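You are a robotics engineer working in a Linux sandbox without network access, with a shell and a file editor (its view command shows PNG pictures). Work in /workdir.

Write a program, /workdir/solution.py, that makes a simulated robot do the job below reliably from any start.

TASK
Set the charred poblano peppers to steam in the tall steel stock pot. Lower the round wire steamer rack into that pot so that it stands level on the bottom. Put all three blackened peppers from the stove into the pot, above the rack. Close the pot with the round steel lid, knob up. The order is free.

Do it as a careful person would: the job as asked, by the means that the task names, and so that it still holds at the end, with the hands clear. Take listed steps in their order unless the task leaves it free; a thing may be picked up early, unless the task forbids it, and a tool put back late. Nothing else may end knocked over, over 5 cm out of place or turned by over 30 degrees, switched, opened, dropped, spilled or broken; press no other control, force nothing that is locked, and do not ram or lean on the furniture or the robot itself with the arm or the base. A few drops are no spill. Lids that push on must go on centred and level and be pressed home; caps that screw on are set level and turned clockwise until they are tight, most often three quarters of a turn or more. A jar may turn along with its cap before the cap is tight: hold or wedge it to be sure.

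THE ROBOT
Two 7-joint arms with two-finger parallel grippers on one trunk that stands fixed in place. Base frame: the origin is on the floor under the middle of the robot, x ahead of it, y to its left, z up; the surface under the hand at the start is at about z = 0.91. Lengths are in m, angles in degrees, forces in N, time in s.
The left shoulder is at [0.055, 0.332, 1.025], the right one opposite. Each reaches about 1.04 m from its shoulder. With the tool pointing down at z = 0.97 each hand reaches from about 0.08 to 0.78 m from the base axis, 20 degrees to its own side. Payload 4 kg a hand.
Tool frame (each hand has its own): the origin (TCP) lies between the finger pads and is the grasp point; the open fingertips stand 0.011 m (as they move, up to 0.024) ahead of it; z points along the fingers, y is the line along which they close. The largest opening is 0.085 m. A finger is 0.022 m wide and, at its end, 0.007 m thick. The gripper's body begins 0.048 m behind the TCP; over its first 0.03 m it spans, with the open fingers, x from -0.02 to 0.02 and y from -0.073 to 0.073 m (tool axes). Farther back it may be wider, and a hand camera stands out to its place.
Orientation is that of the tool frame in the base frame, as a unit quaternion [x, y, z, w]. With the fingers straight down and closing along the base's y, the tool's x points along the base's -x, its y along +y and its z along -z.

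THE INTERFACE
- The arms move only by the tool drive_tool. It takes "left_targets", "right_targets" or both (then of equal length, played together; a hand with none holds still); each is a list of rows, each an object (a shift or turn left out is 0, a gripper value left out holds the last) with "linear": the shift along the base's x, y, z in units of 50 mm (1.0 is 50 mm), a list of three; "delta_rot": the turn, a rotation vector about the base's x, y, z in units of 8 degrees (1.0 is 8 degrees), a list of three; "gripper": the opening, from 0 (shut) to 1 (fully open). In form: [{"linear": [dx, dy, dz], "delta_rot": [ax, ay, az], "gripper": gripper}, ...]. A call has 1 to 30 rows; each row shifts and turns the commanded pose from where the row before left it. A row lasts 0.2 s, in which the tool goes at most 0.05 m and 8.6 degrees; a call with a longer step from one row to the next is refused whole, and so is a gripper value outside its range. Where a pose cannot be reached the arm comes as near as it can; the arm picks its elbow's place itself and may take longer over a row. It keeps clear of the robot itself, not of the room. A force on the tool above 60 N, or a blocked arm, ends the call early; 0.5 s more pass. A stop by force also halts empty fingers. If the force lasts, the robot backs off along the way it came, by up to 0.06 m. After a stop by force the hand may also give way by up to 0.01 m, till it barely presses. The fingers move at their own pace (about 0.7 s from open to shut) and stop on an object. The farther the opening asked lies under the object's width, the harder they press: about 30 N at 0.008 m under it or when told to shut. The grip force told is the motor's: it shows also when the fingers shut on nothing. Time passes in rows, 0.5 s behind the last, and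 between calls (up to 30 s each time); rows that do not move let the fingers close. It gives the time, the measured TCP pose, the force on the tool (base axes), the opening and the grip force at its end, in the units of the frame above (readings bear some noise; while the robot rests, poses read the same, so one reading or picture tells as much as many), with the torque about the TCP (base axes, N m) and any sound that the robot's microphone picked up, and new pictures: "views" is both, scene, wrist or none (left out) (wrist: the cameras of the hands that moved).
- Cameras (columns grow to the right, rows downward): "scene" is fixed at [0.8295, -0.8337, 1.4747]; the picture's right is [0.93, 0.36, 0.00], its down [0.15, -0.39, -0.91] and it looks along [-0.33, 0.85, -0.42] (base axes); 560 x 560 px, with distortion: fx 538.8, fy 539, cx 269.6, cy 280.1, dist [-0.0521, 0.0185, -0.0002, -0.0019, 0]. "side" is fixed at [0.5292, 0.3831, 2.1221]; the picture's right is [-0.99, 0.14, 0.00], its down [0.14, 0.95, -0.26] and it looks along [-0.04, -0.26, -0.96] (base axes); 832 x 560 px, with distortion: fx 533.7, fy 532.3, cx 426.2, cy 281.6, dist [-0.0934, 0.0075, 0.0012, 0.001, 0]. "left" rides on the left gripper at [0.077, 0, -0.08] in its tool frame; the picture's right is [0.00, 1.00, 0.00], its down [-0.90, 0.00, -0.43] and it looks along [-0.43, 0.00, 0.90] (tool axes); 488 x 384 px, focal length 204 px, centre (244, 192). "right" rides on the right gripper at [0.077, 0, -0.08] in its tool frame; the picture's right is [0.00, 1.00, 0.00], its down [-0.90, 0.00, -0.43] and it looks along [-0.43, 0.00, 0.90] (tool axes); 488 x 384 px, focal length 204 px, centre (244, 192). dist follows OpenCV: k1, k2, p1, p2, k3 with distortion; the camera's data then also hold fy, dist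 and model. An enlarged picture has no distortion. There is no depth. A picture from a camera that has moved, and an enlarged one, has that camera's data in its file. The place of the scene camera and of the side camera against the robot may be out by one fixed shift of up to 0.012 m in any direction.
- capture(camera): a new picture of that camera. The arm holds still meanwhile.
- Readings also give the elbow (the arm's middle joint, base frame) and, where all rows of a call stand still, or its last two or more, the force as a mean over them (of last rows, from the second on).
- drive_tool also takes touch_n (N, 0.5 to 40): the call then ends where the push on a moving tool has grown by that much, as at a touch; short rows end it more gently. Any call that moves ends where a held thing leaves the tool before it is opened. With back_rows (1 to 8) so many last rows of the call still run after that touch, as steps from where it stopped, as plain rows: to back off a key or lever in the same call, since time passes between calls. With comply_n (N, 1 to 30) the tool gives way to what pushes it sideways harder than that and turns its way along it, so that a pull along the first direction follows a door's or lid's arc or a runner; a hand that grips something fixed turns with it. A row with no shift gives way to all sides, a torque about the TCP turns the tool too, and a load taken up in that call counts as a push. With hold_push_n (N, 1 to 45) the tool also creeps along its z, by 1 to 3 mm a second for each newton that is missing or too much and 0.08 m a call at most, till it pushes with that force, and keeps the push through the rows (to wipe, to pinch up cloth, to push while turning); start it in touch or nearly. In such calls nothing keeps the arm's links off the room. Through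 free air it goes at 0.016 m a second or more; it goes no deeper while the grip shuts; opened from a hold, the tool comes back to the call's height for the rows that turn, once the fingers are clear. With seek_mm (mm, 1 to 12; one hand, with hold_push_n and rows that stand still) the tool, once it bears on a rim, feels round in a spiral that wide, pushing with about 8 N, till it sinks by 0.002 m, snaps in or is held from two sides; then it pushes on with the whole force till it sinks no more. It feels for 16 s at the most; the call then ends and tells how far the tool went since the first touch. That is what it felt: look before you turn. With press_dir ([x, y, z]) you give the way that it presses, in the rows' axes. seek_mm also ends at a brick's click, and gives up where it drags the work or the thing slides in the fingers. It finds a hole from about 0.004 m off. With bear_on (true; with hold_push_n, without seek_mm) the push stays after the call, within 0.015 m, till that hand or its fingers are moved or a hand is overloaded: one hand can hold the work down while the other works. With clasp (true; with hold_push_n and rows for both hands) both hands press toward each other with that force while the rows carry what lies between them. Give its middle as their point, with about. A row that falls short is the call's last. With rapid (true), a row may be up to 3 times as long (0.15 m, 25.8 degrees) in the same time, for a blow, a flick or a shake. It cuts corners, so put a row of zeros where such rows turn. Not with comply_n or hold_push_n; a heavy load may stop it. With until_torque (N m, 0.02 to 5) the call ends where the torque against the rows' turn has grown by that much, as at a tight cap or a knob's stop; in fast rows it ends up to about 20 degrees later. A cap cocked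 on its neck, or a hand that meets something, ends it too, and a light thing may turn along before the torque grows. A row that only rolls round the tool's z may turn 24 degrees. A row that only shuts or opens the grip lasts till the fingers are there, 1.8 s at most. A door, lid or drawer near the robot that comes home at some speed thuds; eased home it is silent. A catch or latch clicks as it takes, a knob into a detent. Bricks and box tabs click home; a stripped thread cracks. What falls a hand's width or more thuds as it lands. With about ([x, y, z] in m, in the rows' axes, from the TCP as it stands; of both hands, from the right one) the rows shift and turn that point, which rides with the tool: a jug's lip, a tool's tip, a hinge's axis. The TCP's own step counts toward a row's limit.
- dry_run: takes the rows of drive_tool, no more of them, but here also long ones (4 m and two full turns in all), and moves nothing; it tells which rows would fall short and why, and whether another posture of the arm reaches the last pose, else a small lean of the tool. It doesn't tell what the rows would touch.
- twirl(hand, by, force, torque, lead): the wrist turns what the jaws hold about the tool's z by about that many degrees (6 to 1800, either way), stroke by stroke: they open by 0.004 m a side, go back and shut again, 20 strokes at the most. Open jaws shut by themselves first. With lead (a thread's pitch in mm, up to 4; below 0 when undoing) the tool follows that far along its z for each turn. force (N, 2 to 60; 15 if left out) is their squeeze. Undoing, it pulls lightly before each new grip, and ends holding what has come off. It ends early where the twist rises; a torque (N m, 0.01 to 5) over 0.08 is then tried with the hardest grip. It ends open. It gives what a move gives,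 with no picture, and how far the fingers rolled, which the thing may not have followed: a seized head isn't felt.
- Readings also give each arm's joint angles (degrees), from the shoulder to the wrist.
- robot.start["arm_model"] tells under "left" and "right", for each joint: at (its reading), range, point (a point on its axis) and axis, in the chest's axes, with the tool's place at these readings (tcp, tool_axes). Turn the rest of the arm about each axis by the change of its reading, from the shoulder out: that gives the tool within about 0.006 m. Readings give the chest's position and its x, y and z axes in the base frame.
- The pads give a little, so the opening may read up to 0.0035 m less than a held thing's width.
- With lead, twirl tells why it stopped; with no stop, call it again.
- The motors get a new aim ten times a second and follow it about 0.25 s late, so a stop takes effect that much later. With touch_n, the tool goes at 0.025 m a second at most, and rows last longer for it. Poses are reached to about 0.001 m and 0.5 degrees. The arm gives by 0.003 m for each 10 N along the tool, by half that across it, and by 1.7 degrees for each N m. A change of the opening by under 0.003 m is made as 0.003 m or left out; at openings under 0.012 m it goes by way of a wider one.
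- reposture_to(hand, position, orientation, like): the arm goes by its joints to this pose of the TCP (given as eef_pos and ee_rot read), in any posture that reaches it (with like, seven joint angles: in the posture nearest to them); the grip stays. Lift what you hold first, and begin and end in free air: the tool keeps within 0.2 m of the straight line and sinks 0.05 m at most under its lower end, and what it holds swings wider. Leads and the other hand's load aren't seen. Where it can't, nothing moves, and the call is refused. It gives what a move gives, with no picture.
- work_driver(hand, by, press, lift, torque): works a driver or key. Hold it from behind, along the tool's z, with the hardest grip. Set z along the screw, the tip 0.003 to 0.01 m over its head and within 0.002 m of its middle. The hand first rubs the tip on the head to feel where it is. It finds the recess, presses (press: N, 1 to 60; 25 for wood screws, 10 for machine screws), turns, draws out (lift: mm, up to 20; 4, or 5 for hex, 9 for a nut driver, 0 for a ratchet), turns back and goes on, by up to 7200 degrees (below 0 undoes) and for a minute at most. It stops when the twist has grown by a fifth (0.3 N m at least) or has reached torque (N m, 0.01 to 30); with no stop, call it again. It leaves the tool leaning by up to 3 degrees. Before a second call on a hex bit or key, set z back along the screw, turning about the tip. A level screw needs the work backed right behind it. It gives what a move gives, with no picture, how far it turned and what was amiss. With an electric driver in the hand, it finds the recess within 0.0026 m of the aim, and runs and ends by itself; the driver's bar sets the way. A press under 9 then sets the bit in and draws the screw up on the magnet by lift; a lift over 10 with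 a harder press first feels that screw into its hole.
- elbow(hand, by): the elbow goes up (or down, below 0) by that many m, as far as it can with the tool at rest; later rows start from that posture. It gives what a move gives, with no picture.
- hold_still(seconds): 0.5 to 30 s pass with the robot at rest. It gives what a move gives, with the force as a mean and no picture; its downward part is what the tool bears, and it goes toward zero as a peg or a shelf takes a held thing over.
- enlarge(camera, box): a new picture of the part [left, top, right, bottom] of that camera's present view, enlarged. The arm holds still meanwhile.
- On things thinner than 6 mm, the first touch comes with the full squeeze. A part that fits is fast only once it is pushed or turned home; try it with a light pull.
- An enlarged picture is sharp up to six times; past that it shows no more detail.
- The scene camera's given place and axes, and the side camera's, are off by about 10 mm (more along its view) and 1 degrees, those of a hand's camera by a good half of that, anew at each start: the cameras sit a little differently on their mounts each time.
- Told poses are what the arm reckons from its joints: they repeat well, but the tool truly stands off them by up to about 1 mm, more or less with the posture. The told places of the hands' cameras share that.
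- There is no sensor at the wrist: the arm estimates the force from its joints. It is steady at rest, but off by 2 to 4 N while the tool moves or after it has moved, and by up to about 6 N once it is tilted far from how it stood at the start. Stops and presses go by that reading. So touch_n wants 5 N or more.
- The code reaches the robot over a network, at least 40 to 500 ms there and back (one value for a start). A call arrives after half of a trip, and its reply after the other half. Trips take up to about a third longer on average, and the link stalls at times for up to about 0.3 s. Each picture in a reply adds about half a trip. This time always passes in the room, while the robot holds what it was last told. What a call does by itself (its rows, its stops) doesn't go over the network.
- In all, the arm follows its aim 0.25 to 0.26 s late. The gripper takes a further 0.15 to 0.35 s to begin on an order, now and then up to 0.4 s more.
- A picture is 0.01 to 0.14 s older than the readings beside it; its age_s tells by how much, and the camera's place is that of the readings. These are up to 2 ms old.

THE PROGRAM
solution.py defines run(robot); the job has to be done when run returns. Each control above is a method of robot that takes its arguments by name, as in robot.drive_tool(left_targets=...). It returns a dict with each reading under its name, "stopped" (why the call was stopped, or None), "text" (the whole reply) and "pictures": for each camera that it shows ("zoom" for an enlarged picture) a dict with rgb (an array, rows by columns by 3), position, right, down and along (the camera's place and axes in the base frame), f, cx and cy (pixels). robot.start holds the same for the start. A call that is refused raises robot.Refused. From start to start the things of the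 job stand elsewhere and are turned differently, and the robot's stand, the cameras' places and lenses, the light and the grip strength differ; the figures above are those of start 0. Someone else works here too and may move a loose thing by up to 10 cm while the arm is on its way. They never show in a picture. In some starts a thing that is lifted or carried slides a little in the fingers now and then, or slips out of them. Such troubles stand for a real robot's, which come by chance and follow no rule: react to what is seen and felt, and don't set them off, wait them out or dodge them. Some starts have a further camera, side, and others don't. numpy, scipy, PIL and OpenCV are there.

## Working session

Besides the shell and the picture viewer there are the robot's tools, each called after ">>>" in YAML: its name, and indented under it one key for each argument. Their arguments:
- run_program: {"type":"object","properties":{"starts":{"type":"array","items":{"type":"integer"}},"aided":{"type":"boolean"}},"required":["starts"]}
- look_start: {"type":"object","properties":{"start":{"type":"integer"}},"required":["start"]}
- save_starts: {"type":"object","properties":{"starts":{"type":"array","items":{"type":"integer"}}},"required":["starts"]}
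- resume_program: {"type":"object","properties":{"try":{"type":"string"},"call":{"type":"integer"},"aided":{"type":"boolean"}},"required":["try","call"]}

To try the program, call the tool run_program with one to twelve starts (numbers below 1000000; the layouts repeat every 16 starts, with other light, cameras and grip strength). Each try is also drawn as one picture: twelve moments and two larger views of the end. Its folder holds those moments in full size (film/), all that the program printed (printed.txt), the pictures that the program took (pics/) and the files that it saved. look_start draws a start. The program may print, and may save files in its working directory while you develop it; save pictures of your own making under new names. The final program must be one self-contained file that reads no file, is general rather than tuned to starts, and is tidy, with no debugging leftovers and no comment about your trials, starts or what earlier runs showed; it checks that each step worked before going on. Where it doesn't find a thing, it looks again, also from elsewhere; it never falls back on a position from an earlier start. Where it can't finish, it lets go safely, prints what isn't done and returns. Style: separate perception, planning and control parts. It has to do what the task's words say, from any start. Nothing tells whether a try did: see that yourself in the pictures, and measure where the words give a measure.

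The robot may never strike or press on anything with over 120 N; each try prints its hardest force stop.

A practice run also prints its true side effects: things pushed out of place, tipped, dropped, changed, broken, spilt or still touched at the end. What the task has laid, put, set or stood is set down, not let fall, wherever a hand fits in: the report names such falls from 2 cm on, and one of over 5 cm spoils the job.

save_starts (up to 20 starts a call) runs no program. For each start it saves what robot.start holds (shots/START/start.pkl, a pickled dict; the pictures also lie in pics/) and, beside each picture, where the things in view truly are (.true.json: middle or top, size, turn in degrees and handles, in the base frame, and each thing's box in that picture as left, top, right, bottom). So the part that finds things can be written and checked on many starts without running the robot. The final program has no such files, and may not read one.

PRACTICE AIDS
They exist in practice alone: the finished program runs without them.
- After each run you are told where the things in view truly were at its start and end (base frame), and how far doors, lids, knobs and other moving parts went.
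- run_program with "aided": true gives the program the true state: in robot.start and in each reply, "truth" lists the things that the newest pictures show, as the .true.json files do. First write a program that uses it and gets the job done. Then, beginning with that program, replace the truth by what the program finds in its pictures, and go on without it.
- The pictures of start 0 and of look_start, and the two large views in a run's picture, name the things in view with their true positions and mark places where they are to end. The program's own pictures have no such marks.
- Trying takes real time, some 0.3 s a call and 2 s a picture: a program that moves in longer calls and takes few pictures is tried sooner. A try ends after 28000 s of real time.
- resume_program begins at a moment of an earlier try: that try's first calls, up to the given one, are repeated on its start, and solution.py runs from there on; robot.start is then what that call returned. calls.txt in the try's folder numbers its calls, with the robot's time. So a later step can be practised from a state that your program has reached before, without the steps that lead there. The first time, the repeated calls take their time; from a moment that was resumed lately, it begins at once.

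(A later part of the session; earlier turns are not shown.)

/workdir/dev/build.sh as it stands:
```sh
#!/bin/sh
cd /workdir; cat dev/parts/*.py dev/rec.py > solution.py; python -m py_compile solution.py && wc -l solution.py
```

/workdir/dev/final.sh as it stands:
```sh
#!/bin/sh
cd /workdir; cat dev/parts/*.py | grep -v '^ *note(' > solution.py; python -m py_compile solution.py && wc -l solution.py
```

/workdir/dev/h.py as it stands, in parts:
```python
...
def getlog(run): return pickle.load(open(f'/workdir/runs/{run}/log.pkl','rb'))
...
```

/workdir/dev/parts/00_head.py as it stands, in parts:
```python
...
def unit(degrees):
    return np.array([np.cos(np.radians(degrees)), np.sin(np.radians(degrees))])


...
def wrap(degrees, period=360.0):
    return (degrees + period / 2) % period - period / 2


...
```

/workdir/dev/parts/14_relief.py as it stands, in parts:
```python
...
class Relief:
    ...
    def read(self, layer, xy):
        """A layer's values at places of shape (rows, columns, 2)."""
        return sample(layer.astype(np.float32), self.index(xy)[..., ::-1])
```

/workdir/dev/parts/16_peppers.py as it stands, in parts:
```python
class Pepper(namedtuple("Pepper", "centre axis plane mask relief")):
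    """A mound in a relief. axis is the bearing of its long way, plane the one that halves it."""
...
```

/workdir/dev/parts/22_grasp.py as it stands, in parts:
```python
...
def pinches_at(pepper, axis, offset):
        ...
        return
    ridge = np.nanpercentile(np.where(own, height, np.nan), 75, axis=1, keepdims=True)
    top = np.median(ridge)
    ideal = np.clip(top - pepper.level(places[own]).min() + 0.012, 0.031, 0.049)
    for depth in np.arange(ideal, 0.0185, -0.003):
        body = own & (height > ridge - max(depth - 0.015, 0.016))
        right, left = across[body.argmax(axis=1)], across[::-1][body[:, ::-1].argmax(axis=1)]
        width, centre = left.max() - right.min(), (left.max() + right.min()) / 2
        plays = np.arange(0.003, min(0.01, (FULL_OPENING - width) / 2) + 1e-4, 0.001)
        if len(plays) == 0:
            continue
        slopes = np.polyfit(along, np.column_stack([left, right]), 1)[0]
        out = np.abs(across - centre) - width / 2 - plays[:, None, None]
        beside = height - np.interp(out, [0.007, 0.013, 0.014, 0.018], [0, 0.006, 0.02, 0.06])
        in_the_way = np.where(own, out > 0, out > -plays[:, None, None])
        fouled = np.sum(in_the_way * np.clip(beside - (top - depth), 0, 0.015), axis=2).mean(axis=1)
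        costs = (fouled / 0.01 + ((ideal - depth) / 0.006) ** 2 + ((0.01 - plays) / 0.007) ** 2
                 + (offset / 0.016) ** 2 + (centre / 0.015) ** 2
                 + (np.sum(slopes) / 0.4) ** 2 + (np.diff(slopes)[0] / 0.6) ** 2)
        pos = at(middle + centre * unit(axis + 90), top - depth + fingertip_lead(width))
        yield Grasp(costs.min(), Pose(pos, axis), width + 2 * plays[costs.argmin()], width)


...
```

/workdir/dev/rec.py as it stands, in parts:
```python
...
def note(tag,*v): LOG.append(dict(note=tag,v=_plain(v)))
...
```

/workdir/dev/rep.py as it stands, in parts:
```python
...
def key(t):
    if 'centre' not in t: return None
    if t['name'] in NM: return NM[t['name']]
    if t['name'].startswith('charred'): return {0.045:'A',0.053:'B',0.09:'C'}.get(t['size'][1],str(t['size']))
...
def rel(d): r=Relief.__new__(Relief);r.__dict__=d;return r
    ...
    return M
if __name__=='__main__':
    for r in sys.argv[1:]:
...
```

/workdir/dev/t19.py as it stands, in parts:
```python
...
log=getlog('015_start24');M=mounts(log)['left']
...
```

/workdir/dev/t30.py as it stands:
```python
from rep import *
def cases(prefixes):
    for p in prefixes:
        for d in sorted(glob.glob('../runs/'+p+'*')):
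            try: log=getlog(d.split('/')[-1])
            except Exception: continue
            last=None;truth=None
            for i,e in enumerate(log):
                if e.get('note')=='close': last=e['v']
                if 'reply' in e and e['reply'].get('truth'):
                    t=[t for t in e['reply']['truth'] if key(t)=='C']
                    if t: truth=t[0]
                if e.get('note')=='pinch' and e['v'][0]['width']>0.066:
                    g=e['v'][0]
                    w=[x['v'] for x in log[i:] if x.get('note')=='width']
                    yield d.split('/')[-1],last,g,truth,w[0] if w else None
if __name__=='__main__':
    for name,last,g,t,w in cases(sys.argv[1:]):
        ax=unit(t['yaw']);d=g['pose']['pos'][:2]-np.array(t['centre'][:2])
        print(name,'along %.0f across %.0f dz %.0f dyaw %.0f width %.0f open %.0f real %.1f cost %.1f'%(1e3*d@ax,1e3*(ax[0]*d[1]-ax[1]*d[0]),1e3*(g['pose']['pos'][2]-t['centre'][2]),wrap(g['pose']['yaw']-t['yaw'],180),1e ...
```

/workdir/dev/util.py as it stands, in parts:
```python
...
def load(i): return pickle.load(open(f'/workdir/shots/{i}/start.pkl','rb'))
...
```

```bash
cd /workdir; sed -n 1,16p runs/057_start3007/ev.txt | cut -c1-100; grep -A22 "^trial 14" runs/057_start2011/ev.txt | cut -c1-100 | tail -12; awk '$2>948 && $2<970' runs/057_start2011/calls.txt | tr '\n' ';'; tail -14 runs/057_start46/ev.txt | cut -c1-80
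```

```text
trial 0 (21, 8, 21) tilt 0 miss 0.0000 0.0745 21.6 ([22.0, 0.0, -3.0], 0)
   0 33.4 0.0745 21.5 ([21.0, 1.0, -2.0], 1) 
   1 35.9 0.0745 21.9 ([-41.0, 64.0, 2.0], 2) 
   2 37.6 0.0745 21.9 ([-62.0, 81.0, 2.0], 3) 
   3 39.4 0.0745 20.8 ([-80.0, 100.0, 2.0], 4) 
   4 41.7 0.0745 21.7 ([-91.0, 109.0, 4.0], 5) 
   5 43.0 0.0745 21.3 ([-98.0, 113.0, 4.0], 5) 
   6 44.4 0.0745 21.1 ([-104.0, 119.0, 5.0], 5) 
   7 45.7 0.0745 21.6 ([-110.0, 124.0, 6.0], 5) 
   8 47.0 0.0745 21.2 ([-116.0, 129.0, 7.0], 6) 
   9 48.4 0.0745 21.3 ([-121.0, 132.0, 8.0], 6) 
   10 49.7 0.0745 21.5 ([-126.0, 136.0, 9.0], 6) 
   11 51.1 0.0745 20.7 ([-131.0, 140.0, 11.0], 7) 
result (21, 8, 21) held
trial 1 (15, 10, 21) tilt 0 miss 0.0000 0.0773 22.1 ([15.0, 0.0, -3.0], 0)
   0 83.1 0.0773 20.9 ([15.0, 0.0, -1.0], 2) 
   10 934.8 0.0712 36.2 ([-161.0, 158.0, 8.0], 17) 
   11 936.5 0.0712 36.2 ([-167.0, 163.0, 8.0], 17) 
result (21, 8, 99) held
trial 15 (21, 8, 21) tilt 0 miss 0.0000 0.0819 0.1 ([22.0, 0.0, -3.0], 0)
   0 967.7 0.0721 0.0 ([-8.0, -3.0, 80.0], 2) stopped in row 8 (right hand): the held thing left
result (21, 8, 21) LOST
trial 16 (15, 10, 21) tilt 2 miss 0.0000 0.0843 0.1 ([14.0, -1.0, -2.0], 9)
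   0 985.1 0.0751 1.0 ([1.0, 7.0, 75.0], 12) stopped in row 7 (right hand): the held thing left
result (15, 10, 21) LOST
trial 17 (21, 8, 99) tilt 12 miss 0.0000 0.0704 36.5 ([20.0, 0.0, -3.0], 12)
   0 1015.6 0.0704 36.5 ([21.0, 1.0, -1.0], 20) 
   1 1018.7 0.0704 36.8 ([-30.0, 38.0, -1.0], 20) 
668 949.8 s drive_tool;669 951.6 s drive_tool;670 952.6 s drive_tool;671 952.8 s capture;672 954.4 s drive_tool;673 958.5 s drive_tool;674 960.0 s drive_tool;675 961.5 s drive_tool;676 962.9 s drive_tool;677 965.0 s drive_tool;678 965.2 s capture;679 967.7 s drive_tool;680 967.9 s capture;681 969.4 s drive_tool;result (21, 8, 21) held
trial 1 (15, 10, 21) tilt 0 miss 0.0000 0.0771 21.6 ([16.0, -1.0, -3.0], 0)
   0 153.3 0.0771 20.9 ([16.0, -1.0, -1.0], 15) 
   1 161.8 0.0749 14.0 ([21.0, 1.0, -3.0], 16) 
   2 176.1 0.0741 20.7 ([21.0, 0.0, -2.0], 16) 
   3 184.2 0.0741 21.1 ([21.0, 1.0, -3.0], 16) 
   4 191.6 0.073 15.8 ([24.0, 1.0, -1.0], 18) 
   5 204.3 0.0718 22.9 ([24.0, 1.0, 0.0], 18) 
   6 211.6 0.0718 22.9 ([24.0, 0.0, -0.0], 18) 
   7 219.0 0.0718 22.4 ([24.0, 0.0, -0.0], 18) 
   8 226.3 0.0718 22.2 ([24.0, 0.0, -0.0], 18) 
   9 228.3 0.076 1.0 ([-49.0, -3.0, 221.0], 24) stopped in row 7 (right hand): t
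result (15, 10, 21) LOST
gone {'name': 'charred poblano pepper', 'centre': [0.699, -0.418, 0.952], 'size'
```

```bash
cd /workdir/dev; cat > t35.py <<'E'
from rep import *
import multiprocessing as mp
def allcases():
    out=[]
    for d in sorted(glob.glob('../runs/04[0-3]*/log.pkl')):
        name=d.split('/')[-2];log=getlog(name);T={}
        for i,e in enumerate(log):
            if e.get('note')=='close': last=e['v']
            for t in (e.get('reply',{}).get('truth') or []):
                if key(t) in('A','B','C'): T[key(t)]=t
            if e.get('note')=='pinch' and T:
                g=e['v'][0];k=min(T,key=lambda k:np.linalg.norm(g['pose']['pos'][:2]-T[k]['centre'][:2]))
                p=min(last[1],key=lambda p:np.linalg.norm(p['centre']-T[k]['centre'][:2]))
                if 'plane' in p: out.append((name,k,last[0],p,T[k]))
    return out
if not os.path.exists('/tmp/cases.pkl'): pickle.dump(allcases(),open('/tmp/cases.pkl','wb'))
CASES=pickle.load(open('/tmp/cases.pkl','rb'))
src=open('parts/22_grasp.py').read()
def one(a):
    i,subs=a;s=src
    for x,y in subs: assert x in s,x; s=s.replace(x,y)
    G=dict(globals());exec(s,G)
    name,k,r,p,t=CASES[i];g=G['pinches'](Pepper(relief=rel(r),**p),[])[0]
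    ax=unit(t['yaw']);d=g.pose.pos[:2]-np.array(t['centre'][:2])
    return k,1e3*d@ax,1e3*(ax[0]*d[1]-ax[1]*d[0]),1e3*(g.pose.pos[2]-t['centre'][2]),wrap(g.pose.yaw-t['yaw'],180),1e3*g.width,g.cost
def ev(subs,full=False):
    with mp.Pool(8) as P: R=P.map(one,[(i,subs) for i in range(len(CASES))])
    for k in 'ABC':
        a=np.array([r[1:] for r in R if r[0]==k])
        print(k,len(a),' '.join('%s %.0f..%.0f(%.0f)'%(n,c.min(),c.max(),np.median(c)) for n,c in zip(('along','across','dz','dyaw','w','cost'),a.T)))
    print('  ',' '.join('%.0f/%.0f/%.0f'%(r[1],r[4],r[5]) for r in R if r[0]=='C'))
if __name__=='__main__':
    ev([])
    p2=("np.arange(0.003, min(0.01","np.arange(0.002, min(0.01")
    ev([p2])
    ev([p2,("(offset / 0.016)","(offset / 0.012)")])
    ev([p2,("(offset / 0.016)","(offset / 0.012)"),("slopes) / 0.4","slopes) / 0.55")])
E
nproc; time python t35.py
```

```text
2
A 12 along -4..4(1) across -2..2(0) dz 8..12(10) dyaw -9..-1(-7) w 40..43(42) cost 1..2(2)
B 12 along -10..3(-4) across -3..2(-0) dz 2..7(5) dyaw -13..8(-4) w 53..56(55) cost 0..1(1)
C 13 along 13..30(28) across -5..4(-0) dz -5..2(-4) dyaw -13..13(-1) w 73..79(78) cost 2..7(6)
   30/-1/73 28/2/78 13/-13/77 30/-1/75 20/8/79 29/-2/76 30/-7/77 29/-1/77 23/13/78 22/8/79 29/-2/78 23/9/79 21/9/78
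A 12 along -4..4(1) across -2..2(0) dz 8..12(10) dyaw -9..-1(-7) w 40..43(42) cost 1..2(2)
B 12 along -10..3(-4) across -3..2(-0) dz 2..7(5) dyaw -13..8(-4) w 53..56(55) cost 0..1(1)
C 13 along 13..30(21) across -5..4(1) dz -6..2(-3) dyaw -13..9(4) w 73..81(78) cost 2..6(6)
   30/-1/73 28/2/78 13/-13/77 30/-1/75 20/8/79 20/8/80 30/-7/77 29/-1/77 20/8/80 19/8/81 19/8/81 24/4/81 21/9/78
A 12 along -4..4(1) across -1..2(0) dz 8..12(10) dyaw -12..-1(-7) w 40..44(42) cost 1..3(2)
B 12 along -6..2(-3) across -3..2(-0) dz 1..7(5) dyaw -13..8(-4) w 53..57(55) cost 0..1(1)
C 13 along 10..28(20) across -3..4(2) dz -6..0(-3) dyaw -8..13(8) w 78..81(80) cost 2..9(7)
   21/4/81 28/2/78 10/-8/79 24/4/81 20/8/79 20/8/80 20/8/79 25/4/80 17/13/81 19/8/81 19/8/81 17/9/81 21/9/78
A 12 along -1..4(2) across -1..2(-0) dz 8..12(10) dyaw -14..-1(-8) w 40..44(42) cost 1..3(2)
B 12 along -6..2(-3) across -3..2(-0) dz 1..7(5) dyaw -13..8(-4) w 53..57(55) cost 0..1(1)
C 13 along 13..25(19) across -2..5(3) dz -6..2(-3) dyaw -13..14(8) w 77..81(81) cost 2..9(7)
   21/4/81 24/7/81 13/-13/77 19/14/81 20/8/79 19/13/80 20/8/79 25/4/80 17/13/81 19/8/81 19/8/81 17/9/81 21/9/78
real	0m45.378s
user	1m26.502s
sys	0m1.072s
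```

```bash
cd /workdir; sed -i -e 's/np.arange(0.003, min(0.01/np.arange(0.002, min(0.01/' -e 's|(offset / 0.016)|(offset / 0.012)|' -e 's|(np.sum(slopes) / 0.4)|(np.sum(slopes) / 0.55)|' dev/parts/22_grasp.py; sh dev/build.sh; cat dev/brief.py
```

```text
1391 solution.py
from rep import *
def brief(run):
    log=getlog(run);out=[];n=0;st={};ev=[]
    for i,e in enumerate(log):
        n=e.get('n',n)
        if 'note' in e:
            t,v=e['note'],e['v']
            if t=='TROUBLE': out.append('[%d %s]'%(n,v[0][:70]))
            elif t=='turn gap': out.append('T%.0f'%((v[0]['pos'][2]-v[1]['pos'][2])*1000))
            elif t=='gap': out.append('g%.0f'%(v[0]*1000))
            elif t=='contents': out.append('b%.0f'%(v[0]['bulk']*1e6))
            elif t=='rack in pot': out.append('r%.2f'%v[1])
            elif t=='dark' and v[0]<0.76: out.append('dark%.2f'%v[0])
            elif t=='inspect' and v[1]['score']<0.45: out.append('insp-%s%.2f'%(v[0],v[1]['score']))
            elif t=='in hand':
                d=np.linalg.norm(v[0]['pos']-v[1]['pos']);a=np.degrees(np.arccos(min(1,v[0]['axes'][:,2]@v[1]['axes'][:,2])))
                if d>0.006 or a>4 or v[0]['score']<0.42: out.append('hand(%.0fmm %.0fdeg %.2f)'%(d*1000,a,v[0]['score']))
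            elif t=='watcher': out.append('w%.0f/%.2f'%(np.linalg.norm(v[0]['pos']-v[1]['pos'])*1000,v[0]['score']))
            elif t=='mount' and not isinstance(v[1],str) and v[1]<200: out.append('cal%d'%v[1])
            continue
        r=e['reply']
        if 'heard' in r['text']: out.append('<%d %s>'%(n,[l for l in r['text'].split('\n') if 'heard' in l][0][:40]))
        s=r.get('stopped')
        if s and 'lower' not in e['stack'] and 'squeeze' not in e['stack']: out.append('<%d stop %s %s>'%(n,[x for x in e['stack'] if x not in('_drive','move','go','travel')][0],s.split(':')[-1][:25]))
    F=[e['reply'].get('right_grasp_force',0) for e in log if 'reply' in e]
    print(run[4:],'F%.0f'%max(F),' '.join(out)[:420])
for r in sys.argv[1:]:
    for d in sorted(glob.glob('../runs/'+r+'*')): brief(d.split('/')[-1])
```

>>> run_program:
  starts: [3007,46,2011,3004,43,33,2006,3002]
  aided: true

```text
start 3007: the program ran to its end; ended at 490 s after 300 calls; force stops 0; side effects: none; picture: runs/058_start3007/film.png
truly, at the start (base frame, m): steamer rack middle [0.73, 0.17, 0.931], turned -90.0 degrees; tamale pot top [0.5, -0.03, 0.917], turned 0.0 degrees; charred poblano pepper middle [0.551, -0.347, 0.968], turned 70.0 degrees; tamale pot middle [0.5, -0.03, 1.008], turned 0.0 degrees; charred poblano pepper middle [0.613, -0.315, 0.964], turned 73.0 degrees; charred poblano pepper middle [0.585, -0.434, 0.972], turned -144.0 degrees; tamale pot lid middle [0.412, 0.285, 0.942], turned 130.0 degrees; burner cap middle [0.55, -0.375, 0.93], turned -90.0 degrees; left rear burner knob middle [0.314, -0.355, 0.832], turned to 128.0 degrees (shut 0.0, open 170.0); left front burner knob middle [0.314, -0.245, 0.832], turned to 128.0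 degrees (shut 0.0, open 170.0); burner grate middle [0.665, -0.375, 0.93], turned -90.0 degrees; oven dial middle [0.314, -0.55, 0.832], turned to 0.0 degrees (shut 0.0, open 270.0); tongs middle [0.407, 0.672, 0.927], turned 0.0 degrees
truly, at the end (base frame, m): steamer rack middle [0.501, -0.028, 0.936], turned -40.0 degrees; tamale pot top [0.5, -0.03, 0.917], turned 0.0 degrees; charred poblano pepper middle [0.513, -0.073, 0.973], turned 80.0 degrees; tamale pot middle [0.5, -0.03, 1.008], turned 0.0 degrees; charred poblano pepper middle [0.458, -0.03, 0.974], turned 22.0 degrees; charred poblano pepper middle [0.524, 0.01, 0.985], turned 145.0 degrees; tamale pot lid middle [0.499, -0.031, 1.127], turned 97.0 degrees; burner cap middle [0.55, -0.375, 0.93], turned -90.0 degrees; burner grate middle [0.665, -0.375, 0.93], turned -90.0 degrees; tongs middle [0.407, 0.672, 0.927], turned 0.0 degrees; left rear burner knob middle [0.314, -0.355, 0.832], turned to 128.0 degrees (shut 0.0, open 170.0); left front burner knob middle [0.314, -0.245, 0.832], turned to 128.0 degrees (shut 0.0, open 170.0); raw poblano pepper middle [0.705, 0.589, 0.942], turned -170.0 degrees; burner cap middle [0.55, -0.725, 0.93], turned -90.0 degrees; spoon rest middle [0.703, -0.558, 0.924], turned -1.0 degrees; burner cap middle [0.78, -0.375, 0.93], turned -90.0 degrees
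truly, parts that move: left rear burner knob turns from 0 (shut) to 170 (open) degrees: 128 at the start, 128 to 128 on the way, 128 at the end; left front burner knob turns from 0 (shut) to 170 (open) degrees: 128 at the start, 128 to 128 on the way, 128 at the end; oven dial turns from 0 (shut) to 270 (open) degrees: 0 at the start, 0 to 0 on the way, 0 at the end; dial turns from 0 (shut) to 355 (open) degrees: 0 at the start, 0 to 0 on the way, 0 at the end; top drawer slides from 0 (shut) to 475 (open) mm: 0 at the start, 0 to 0 on the way, 0 at the end; second drawer slides from 0 (shut) to 475 (open) mm: 0 at the start, 0 to 0 on the way, 0 at the end
The peppers lie on the rack in the pot, and the lid is on.

start 46: the program ran to its end; ended at 541 s after 326 calls; force stops 0; side effects: none; picture: runs/058_start46/film.png
truly, at the start (base frame, m): steamer rack middle [0.828, 0.136, 0.931], turned 102.0 degrees; tamale pot top [0.528, 0.028, 0.918], turned 176.0 degrees; charred poblano pepper middle [0.651, -0.247, 0.968], turned 70.0 degrees; tamale pot middle [0.528, 0.029, 1.008], turned 176.0 degrees; charred poblano pepper middle [0.713, -0.215, 0.964], turned 73.0 degrees; charred poblano pepper middle [0.685, -0.334, 0.972], turned -144.0 degrees; tamale pot lid middle [0.506, 0.427, 0.942], turned -174.0 degrees; left rear burner knob middle [0.414, -0.255, 0.832], turned to 128.0 degrees (shut 0.0, open 170.0); oven dial middle [0.414, -0.45, 0.832], turned to 0.0 degrees (shut 0.0, open 270.0); burner cap middle [0.65, -0.275, 0.93], turned -90.0 degrees; left front burner knob middle [0.414, -0.145, 0.832], turned to 128.0 degrees (shut 0.0, open 170.0); right rear burner knob middle [0.414, -0.645, 0.832], turned to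 128.0 degrees (shut 0.0, open 170.0); burner grate middle [0.765, -0.275, 0.93], turned -90.0 degrees; burner cap middle [0.65, -0.625, 0.93], turned -90.0 degrees
truly, at the end (base frame, m): steamer rack middle [0.525, 0.03, 0.937], turned 147.0 degrees; tamale pot top [0.528, 0.028, 0.918], turned 176.0 degrees; charred poblano pepper middle [0.539, -0.024, 0.974], turned 87.0 degrees; tamale pot middle [0.528, 0.029, 1.008], turned 176.0 degrees; charred poblano pepper middle [0.488, 0.033, 0.974], turned 26.0 degrees; charred poblano pepper middle [0.555, 0.047, 0.994], turned 166.0 degrees; tamale pot lid middle [0.53, 0.028, 1.128], turned 141.0 degrees; oven dial middle [0.414, -0.45, 0.832], turned to 0.0 degrees (shut 0.0, open 270.0); burner cap middle [0.65, -0.275, 0.93], turned -90.0 degrees; left rear burner knob middle [0.414, -0.255, 0.832], turned to 128.0 degrees (shut 0.0, open 170.0); burner cap middle [0.65, -0.625, 0.93], turned -90.0 degrees; right rear burner knob middle [0.414, -0.645, 0.832], turned to 128.0 degrees (shut 0.0, open 170.0)
truly, parts that move: left rear burner knob turns from 0 (shut) to 170 (open) degrees: 128 at the start, 128 to 128 on the way, 128 at the end; oven dial turns from 0 (shut) to 270 (open) degrees: 0 at the start, 0 to 0 on the way, 0 at the end; left front burner knob turns from 0 (shut) to 170 (open) degrees: 128 at the start, 128 to 128 on the way, 128 at the end; right rear burner knob turns from 0 (shut) to 170 (open) degrees: 128 at the start, 128 to 128 on the way, 128 at the end; top drawer slides from 0 (shut) to 475 (open) mm: 0 at the start, 0 to 0 on the way, 0 at the end; dial turns from 0 (shut) to 355 (open) degrees: 0 at the start, 0 to 0 on the way, 0 at the end
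The peppers lie on the rack in the pot, and the lid is on.

start 2011: the program ran to its end; ended at 574 s after 310 calls; force stops 0; side effects: none; picture: runs/058_start2011/film.png
truly, at the start (base frame, m): steamer rack middle [0.83, 0.27, 0.931], turned -90.0 degrees; tamale pot top [0.494, 0.052, 0.917], turned 87.0 degrees; charred poblano pepper middle [0.651, -0.247, 0.968], turned 70.0 degrees; tamale pot middle [0.494, 0.052, 1.008], turned 87.0 degrees; charred poblano pepper middle [0.713, -0.215, 0.964], turned 73.0 degrees; charred poblano pepper middle [0.685, -0.334, 0.972], turned -144.0 degrees; tamale pot lid middle [0.499, 0.411, 0.942], turned -15.0 degrees; left rear burner knob middle [0.414, -0.255, 0.832], turned to 128.0 degrees (shut 0.0, open 170.0); oven dial middle [0.414, -0.45, 0.832], turned to 0.0 degrees (shut 0.0, open 270.0); burner cap middle [0.65, -0.275, 0.93], turned -90.0 degrees; left front burner knob middle [0.414, -0.145, 0.832], turned to 128.0 degrees (shut 0.0, open 170.0); right rear burner knob middle [0.414, -0.645, 0.832], turned to 128.0 degrees (shut 0.0, open 170.0); burner grate middle [0.765, -0.275, 0.93], turned -90.0 degrees; burner cap middle [0.65, -0.625, 0.93], turned -90.0 degrees
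truly, at the end (base frame, m): steamer rack middle [0.493, 0.052, 0.936], turned -32.0 degrees; tamale pot top [0.494, 0.052, 0.917], turned 87.0 degrees; charred poblano pepper middle [0.45, 0.019, 0.973], turned 39.0 degrees; tamale pot middle [0.494, 0.052, 1.008], turned 87.0 degrees; charred poblano pepper middle [0.543, 0.05, 0.974], turned 144.0 degrees; charred poblano pepper middle [0.504, 0.082, 0.999], turned -154.0 degrees; tamale pot lid middle [0.494, 0.052, 1.126], turned -58.0 degrees; oven dial middle [0.414, -0.45, 0.832], turned to 0.0 degrees (shut 0.0, open 270.0); burner cap middle [0.65, -0.275, 0.93], turned -90.0 degrees; left rear burner knob middle [0.414, -0.255, 0.832], turned to 128.0 degrees (shut 0.0, open 170.0); burner cap middle [0.65, -0.625, 0.93], turned -90.0 degrees; right rear burner knob middle [0.414, -0.645, 0.832], turned to 128.0 degrees (shut 0.0, open 170.0)
truly, parts that move: left rear burner knob turns from 0 (shut) to 170 (open) degrees: 128 at the start, 128 to 128 on the way, 128 at the end; oven dial turns from 0 (shut) to 270 (open) degrees: 0 at the start, 0 to 0 on the way, 0 at the end; left front burner knob turns from 0 (shut) to 170 (open) degrees: 128 at the start, 128 to 128 on the way, 128 at the end; right rear burner knob turns from 0 (shut) to 170 (open) degrees: 128 at the start, 128 to 128 on the way, 128 at the end; top drawer slides from 0 (shut) to 475 (open) mm: 0 at the start, 0 to 0 on the way, 0 at the end; dial turns from 0 (shut) to 355 (open) degrees: 0 at the start, 0 to 0 on the way, 0 at the end
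The peppers lie on the rack in the pot, and the lid is on.

start 3004: the program ran to its end; ended at 526 s after 300 calls; force stops 0; side effects: none; picture: runs/058_start3004/film.png
truly, at the start (base frame, m): steamer rack middle [0.759, 0.347, 0.931], turned -87.0 degrees; tamale pot top [0.728, 0.011, 0.917], turned -13.0 degrees; charred poblano pepper middle [0.601, -0.297, 0.968], turned 70.0 degrees; tamale pot middle [0.728, 0.011, 1.008], turned -13.0 degrees; charred poblano pepper middle [0.663, -0.265, 0.964], turned 73.0 degrees; charred poblano pepper middle [0.635, -0.384, 0.972], turned -144.0 degrees; tamale pot lid middle [0.45, 0.317, 0.942], turned 1.0 degrees; left rear burner knob middle [0.364, -0.305, 0.832], turned to 128.0 degrees (shut 0.0, open 170.0); burner cap middle [0.6, -0.325, 0.93], turned -90.0 degrees; left front burner knob middle [0.364, -0.195, 0.832], turned to 128.0 degrees (shut 0.0, open 170.0); oven dial middle [0.364, -0.5, 0.832], turned to 0.0 degrees (shut 0.0, open 270.0); burner grate middle [0.715, -0.325, 0.93], turned -90.0 degrees; tongs middle [0.457, 0.722, 0.927], turned 0.0 degrees
truly, at the end (base frame, m): steamer rack middle [0.726, 0.012, 0.936], turned -54.0 degrees; tamale pot top [0.728, 0.011, 0.917], turned -12.0 degrees; charred poblano pepper middle [0.744, 0.067, 0.973], turned -74.0 degrees; tamale pot middle [0.728, 0.011, 1.008], turned -12.0 degrees; charred poblano pepper middle [0.773, -0.02, 0.974], turned -13.0 degrees; charred poblano pepper middle [0.705, 0.04, 1.001], turned -66.0 degrees; tamale pot lid middle [0.728, 0.011, 1.126], turned -22.0 degrees; burner cap middle [0.6, -0.325, 0.93], turned -90.0 degrees; left rear burner knob middle [0.364,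 -0.305, 0.832], turned to 128.0 degrees (shut 0.0, open 170.0); burner grate middle [0.715, -0.325, 0.93], turned -90.0 degrees; tongs middle [0.457, 0.722, 0.927], turned 0.0 degrees; burner cap middle [0.6, -0.675, 0.93], turned -90.0 degrees; left front burner knob middle [0.364, -0.195, 0.832], turned to 128.0 degrees (shut 0.0, open 170.0)
truly, parts that move: left rear burner knob turns from 0 (shut) to 170 (open) degrees: 128 at the start, 128 to 128 on the way, 128 at the end; left front burner knob turns from 0 (shut) to 170 (open) degrees: 128 at the start, 128 to 128 on the way, 128 at the end; oven dial turns from 0 (shut) to 270 (open) degrees: 0 at the start, 0 to 0 on the way, 0 at the end; top drawer slides from 0 (shut) to 475 (open) mm: 0 at the start, 0 to 0 on the way, 0 at the end; dial turns from 0 (shut) to 355 (open) degrees: 0 at the start, 0 to 0 on the way, 0 at the end; kitchen scale tare button slides from 0 (shut) to 2 (open) mm: -0 at the start, -0 to -0 on the way, -0 at the end
The peppers lie on the rack in the pot, and the lid is on.

start 43: the program ran to its end; ended at 553 s after 316 calls; force stops 0; side effects: none; picture: runs/058_start43/film.png
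truly, at the start (base frame, m): steamer rack middle [0.83, 0.27, 0.931], turned -90.0 degrees; tamale pot top [0.494, 0.052, 0.917], turned 87.0 degrees; charred poblano pepper middle [0.651, -0.247, 0.968], turned 70.0 degrees; tamale pot middle [0.494, 0.052, 1.008], turned 87.0 degrees; charred poblano pepper middle [0.713, -0.215, 0.964], turned 73.0 degrees; charred poblano pepper middle [0.685, -0.334, 0.972], turned -144.0 degrees; tamale pot lid middle [0.499, 0.411, 0.942], turned -15.0 degrees; left rear burner knob middle [0.414, -0.255, 0.832], turned to 128.0 degrees (shut 0.0, open 170.0); oven dial middle [0.414, -0.45, 0.832], turned to 0.0 degrees (shut 0.0, open 270.0); burner cap middle [0.65, -0.275, 0.93], turned -90.0 degrees; left front burner knob middle [0.414, -0.145, 0.832], turned to 128.0 degrees (shut 0.0, open 170.0); right rear burner knob middle [0.414, -0.645, 0.832], turned to 128.0 degrees (shut 0.0, open 170.0); burner grate middle [0.765, -0.275, 0.93], turned -90.0 degrees; burner cap middle [0.65, -0.625, 0.93], turned -90.0 degrees
truly, at the end (base frame, m): steamer rack middle [0.494, 0.053, 0.936], turned -33.0 degrees; tamale pot top [0.494, 0.052, 0.917], turned 87.0 degrees; charred poblano pepper middle [0.453, 0.048, 0.973], turned 1.0 degrees; tamale pot middle [0.494, 0.052, 1.008], turned 87.0 degrees; charred poblano pepper middle [0.544, 0.05, 0.973], turned 137.0 degrees; charred poblano pepper middle [0.514, 0.064, 1.009], turned 170.0 degrees; tamale pot lid middle [0.494, 0.051, 1.126], turned -57.0 degrees; oven dial middle [0.414, -0.45, 0.832], turned to 0.0 degrees (shut 0.0, open 270.0); burner cap middle [0.65, -0.275, 0.93], turned -90.0 degrees; left rear burner knob middle [0.414, -0.255, 0.832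], turned to 128.0 degrees (shut 0.0, open 170.0); burner cap middle [0.65, -0.625, 0.93], turned -90.0 degrees; burner grate middle [0.765, -0.275, 0.93], turned -90.0 degrees
truly, parts that move: left rear burner knob turns from 0 (shut) to 170 (open) degrees: 128 at the start, 128 to 128 on the way, 128 at the end; oven dial turns from 0 (shut) to 270 (open) degrees: 0 at the start, 0 to 0 on the way, 0 at the end; left front burner knob turns from 0 (shut) to 170 (open) degrees: 128 at the start, 128 to 128 on the way, 128 at the end; right rear burner knob turns from 0 (shut) to 170 (open) degrees: 128 at the start, 128 to 128 on the way, 128 at the end; top drawer slides from 0 (shut) to 475 (open) mm: 0 at the start, 0 to 0 on the way, 0 at the end; dial turns from 0 (shut) to 355 (open) degrees: 0 at the start, 0 to 0 on the way, 0 at the end
The peppers lie on the rack in the pot, and the lid is on.

start 33: the program ran to its end; ended at 550 s after 336 calls; force stops 0; side effects: none; picture: runs/058_start33/film.png
truly, at the start (base frame, m): steamer rack middle [0.809, 0.208, 0.931], turned 88.0 degrees; tamale pot top [0.498, 0.065, 0.917], turned 76.0 degrees; charred poblano pepper middle [0.601, -0.297, 0.968], turned 70.0 degrees; tamale pot middle [0.498, 0.065, 1.008], turned 76.0 degrees; charred poblano pepper middle [0.663, -0.265, 0.964], turned 73.0 degrees; charred poblano pepper middle [0.635, -0.384, 0.972], turned -144.0 degrees; tamale pot lid middle [0.451, 0.419, 0.942], turned -95.0 degrees; left rear burner knob middle [0.364, -0.305, 0.832], turned to 128.0 degrees (shut 0.0, open 170.0); burner cap middle [0.6, -0.325, 0.93], turned -90.0 degrees; left front burner knob middle [0.364, -0.195, 0.832], turned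 to 128.0 degrees (shut 0.0, open 170.0); oven dial middle [0.364, -0.5, 0.832], turned to 0.0 degrees (shut 0.0, open 270.0); burner grate middle [0.715, -0.325, 0.93], turned -90.0 degrees; tongs middle [0.457, 0.722, 0.927], turned 0.0 degrees
truly, at the end (base frame, m): steamer rack middle [0.497, 0.064, 0.936], turned 149.0 degrees; tamale pot top [0.498, 0.065, 0.917], turned 76.0 degrees; charred poblano pepper middle [0.498, 0.019, 0.973], turned 78.0 degrees; tamale pot middle [0.498, 0.065, 1.008], turned 76.0 degrees; charred poblano pepper middle [0.456, 0.084, 0.974], turned 14.0 degrees; charred poblano pepper middle [0.529, 0.074, 0.995], turned 161.0 degrees; tamale pot lid middle [0.497, 0.066, 1.126], turned -138.0 degrees; burner cap middle [0.6, -0.325, 0.93], turned -90.0 degrees; left rear burner knob middle [0.364, -0.305, 0.832], turned to 128.0 degrees (shut 0.0, open 170.0); burner grate middle [0.715, -0.325, 0.93], turned -90.0 degrees; tongs middle [0.457, 0.722, 0.927], turned 0.0 degrees; burner cap middle [0.6, -0.675, 0.93], turned -90.0 degrees; left front burner knob middle [0.364, -0.195, 0.832], turned to 128.0 degrees (shut 0.0, open 170.0)
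truly, parts that move: left rear burner knob turns from 0 (shut) to 170 (open) degrees: 128 at the start, 128 to 128 on the way, 128 at the end; left front burner knob turns from 0 (shut) to 170 (open) degrees: 128 at the start, 128 to 128 on the way, 128 at the end; oven dial turns from 0 (shut) to 270 (open) degrees: 0 at the start, 0 to 0 on the way, 0 at the end; top drawer slides from 0 (shut) to 475 (open) mm: 0 at the start, 0 to 0 on the way, 0 at the end; dial turns from 0 (shut) to 355 (open) degrees: 0 at the start, 0 to 0 on the way, 0 at the end
Looking again, as the thing to take has moved.
The peppers lie on the rack in the pot, and the lid is on.

start 2006: the program ran to its end; ended at 562 s after 333 calls; force stops 0; side effects: none; picture: runs/058_start2006/film.png
truly, at the start (base frame, m): steamer rack middle [0.747, 0.311, 0.931], turned 169.0 degrees; tamale pot top [0.586, -0.034, 0.917], turned -153.0 degrees; charred poblano pepper middle [0.601, -0.347, 0.968], turned 70.0 degrees; tamale pot middle [0.586, -0.034, 1.008], turned -153.0 degrees; charred poblano pepper middle [0.663, -0.315, 0.964], turned 73.0 degrees; charred poblano pepper middle [0.635, -0.434, 0.972], turned -144.0 degrees; tamale pot lid middle [0.439, 0.296, 0.942], turned 5.0 degrees; left rear burner knob middle [0.364, -0.355, 0.832], turned to 128.0 degrees (shut 0.0, open 170.0); burner cap middle [0.6, -0.375, 0.93], turned -90.0 degrees; left front burner knob middle [0.364, -0.245, 0.832], turned to 128.0 degrees (shut 0.0, open 170.0); oven dial middle [0.364, -0.55, 0.832], turned to 0.0 degrees (shut 0.0, open 270.0); burner grate middle [0.715, -0.375, 0.93], turned -90.0 degrees; tongs middle [0.457, 0.672, 0.927], turned 0.0 degrees
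truly, at the end (base frame, m): steamer rack middle [0.581, -0.038, 0.936], turned 147.0 degrees; tamale pot top [0.586, -0.034, 0.917], turned -153.0 degrees; charred poblano pepper middle [0.54, -0.06, 0.973], turned 3.0 degrees; tamale pot middle [0.586, -0.034, 1.008], turned -153.0 degrees; charred poblano pepper middle [0.567, 0.007, 0.974], turned -50.0 degrees; charred poblano pepper middle [0.624, -0.038, 0.987], turned 83.0 degrees; tamale pot lid middle [0.586, -0.033, 1.126], turned -16.0 degrees; burner cap middle [0.6, -0.375, 0.93], turned -90.0 degrees; tongs middle [0.457, 0.672, 0.927], turned 0.0 degrees; burner grate middle [0.715, -0.375, 0.93], turned -90.0 degrees; left front burner knob middle [0.364, -0.245, 0.832], turned to 128.0 degrees (shut 0.0, open 170.0)
truly, parts that move: left rear burner knob turns from 0 (shut) to 170 (open) degrees: 128 at the start, 128 to 128 on the way, 128 at the end; left front burner knob turns from 0 (shut) to 170 (open) degrees: 128 at the start, 128 to 128 on the way, 128 at the end; oven dial turns from 0 (shut) to 270 (open) degrees: 0 at the start, 0 to 0 on the way, 0 at the end; dial turns from 0 (shut) to 355 (open) degrees: 0 at the start, 0 to 0 on the way, 0 at the end; top drawer slides from 0 (shut) to 475 (open) mm: 0 at the start, 0 to 0 on the way, 0 at the end; kitchen scale tare button slides from 0 (shut) to 2 (open) mm: -0 at the start, -0 to -0 on the way, -0 at the end
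Looking again, as the thing to take has moved.
The peppers lie on the rack in the pot, and the lid is on.

start 3002: the program ran to its end; ended at 674 s after 326 calls; force stops 0; side effects: none; picture: runs/058_start3002/film.png
truly, at the start (base frame, m): steamer rack middle [0.767, 0.232, 0.931], turned 86.0 degrees; tamale pot top [0.55, -0.03, 0.917], turned 0.0 degrees; charred poblano pepper middle [0.601, -0.347, 0.968], turned 70.0 degrees; tamale pot middle [0.55, -0.03, 1.008], turned 0.0 degrees; charred poblano pepper middle [0.663, -0.315, 0.964], turned 73.0 degrees; charred poblano pepper middle [0.635, -0.434, 0.972], turned -144.0 degrees; tamale pot lid middle [0.462, 0.343, 0.942], turned -5.0 degrees; left rear burner knob middle [0.364, -0.355, 0.832], turned to 128.0 degrees (shut 0.0, open 170.0); burner cap middle [0.6, -0.375, 0.93], turned -90.0 degrees; left front burner knob middle [0.364, -0.245, 0.832], turned to 128.0 degrees (shut 0.0, open 170.0); oven dial middle [0.364, -0.55, 0.832], turned to 0.0 degrees (shut 0.0, open 270.0); burner grate middle [0.715, -0.375, 0.93], turned -90.0 degrees; tongs middle [0.457, 0.672, 0.927], turned 0.0 degrees
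truly, at the end (base frame, m): steamer rack middle [0.549, -0.029, 0.936], turned 145.0 degrees; tamale pot top [0.55, -0.03, 0.917], turned 0.0 degrees; charred poblano pepper middle [0.508, -0.047, 0.973], turned -2.0 degrees; tamale pot middle [0.55, -0.03, 1.008], turned 0.0 degrees; charred poblano pepper middle [0.549, 0.003, 0.973], turned -50.0 degrees; charred poblano pepper middle [0.592, -0.053, 0.988], turned -128.0 degrees; tamale pot lid middle [0.55, -0.031, 1.127], turned -43.0 degrees; burner cap middle [0.6, -0.375, 0.93], turned -90.0 degrees; left rear burner knob middle [0.364, -0.355, 0.832], turned to 128.0 degrees (shut 0.0, open 170.0); tongs middle [0.457, 0.672, 0.927], turned 0.0 degrees; burner grate middle [0.715, -0.375, 0.93], turned -90.0 degrees; left front burner knob middle [0.364, -0.245, 0.832], turned to 128.0 degrees (shut 0.0, open 170.0)
truly, parts that move: left rear burner knob turns from 0 (shut) to 170 (open) degrees: 128 at the start, 128 to 128 on the way, 128 at the end; left front burner knob turns from 0 (shut) to 170 (open) degrees: 128 at the start, 128 to 128 on the way, 128 at the end; oven dial turns from 0 (shut) to 270 (open) degrees: 0 at the start, 0 to 0 on the way, 0 at the end; dial turns from 0 (shut) to 355 (open) degrees: 0 at the start, 0 to 0 on the way, 0 at the end; top drawer slides from 0 (shut) to 475 (open) mm: 0 at the start, 0 to 0 on the way, 0 at the end; second drawer slides from 0 (shut) to 475 (open) mm: 0 at the start, 0 to 0 on the way, 0 at the end
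The peppers lie on the rack in the pot, and the lid is on.
```

```bash
cd /workdir; sh dev/final.sh; cp solution.py dev/final_v4.py; cd dev; python t30.py 058
```

```text
1322 solution.py
058_start2006 along 19 across 3 dz -3 dyaw 8 width 81 open 85 real 74.7 cost 7.2
058_start2011 along 21 across 3 dz -3 dyaw 13 width 81 open 85 real 73.6 cost 7.1
058_start3002 along 19 across 3 dz -3 dyaw 9 width 81 open 85 real 74.9 cost 6.7
058_start3004 along 24 across 4 dz -4 dyaw 8 width 77 open 85 real 73.6 cost 8.6
058_start3007 along 20 across 3 dz -4 dyaw 9 width 81 open 85 real 75.3 cost 7.7
058_start33 along 19 across 5 dz -1 dyaw 13 width 81 open 85 real 75.5 cost 7.8
058_start43 along 20 across 4 dz -3 dyaw 14 width 81 open 85 real 75.6 cost 6.5
058_start46 along 22 across 7 dz -6 dyaw 13 width 81 open 85 real 73.3 cost 7.7
```

```bash
cd /workdir; cmp solution.py dev/final_v4.py && grep -c "note(" solution.py; grep -n "open(\|pickle\|truth" solution.py
```

```text
0
```

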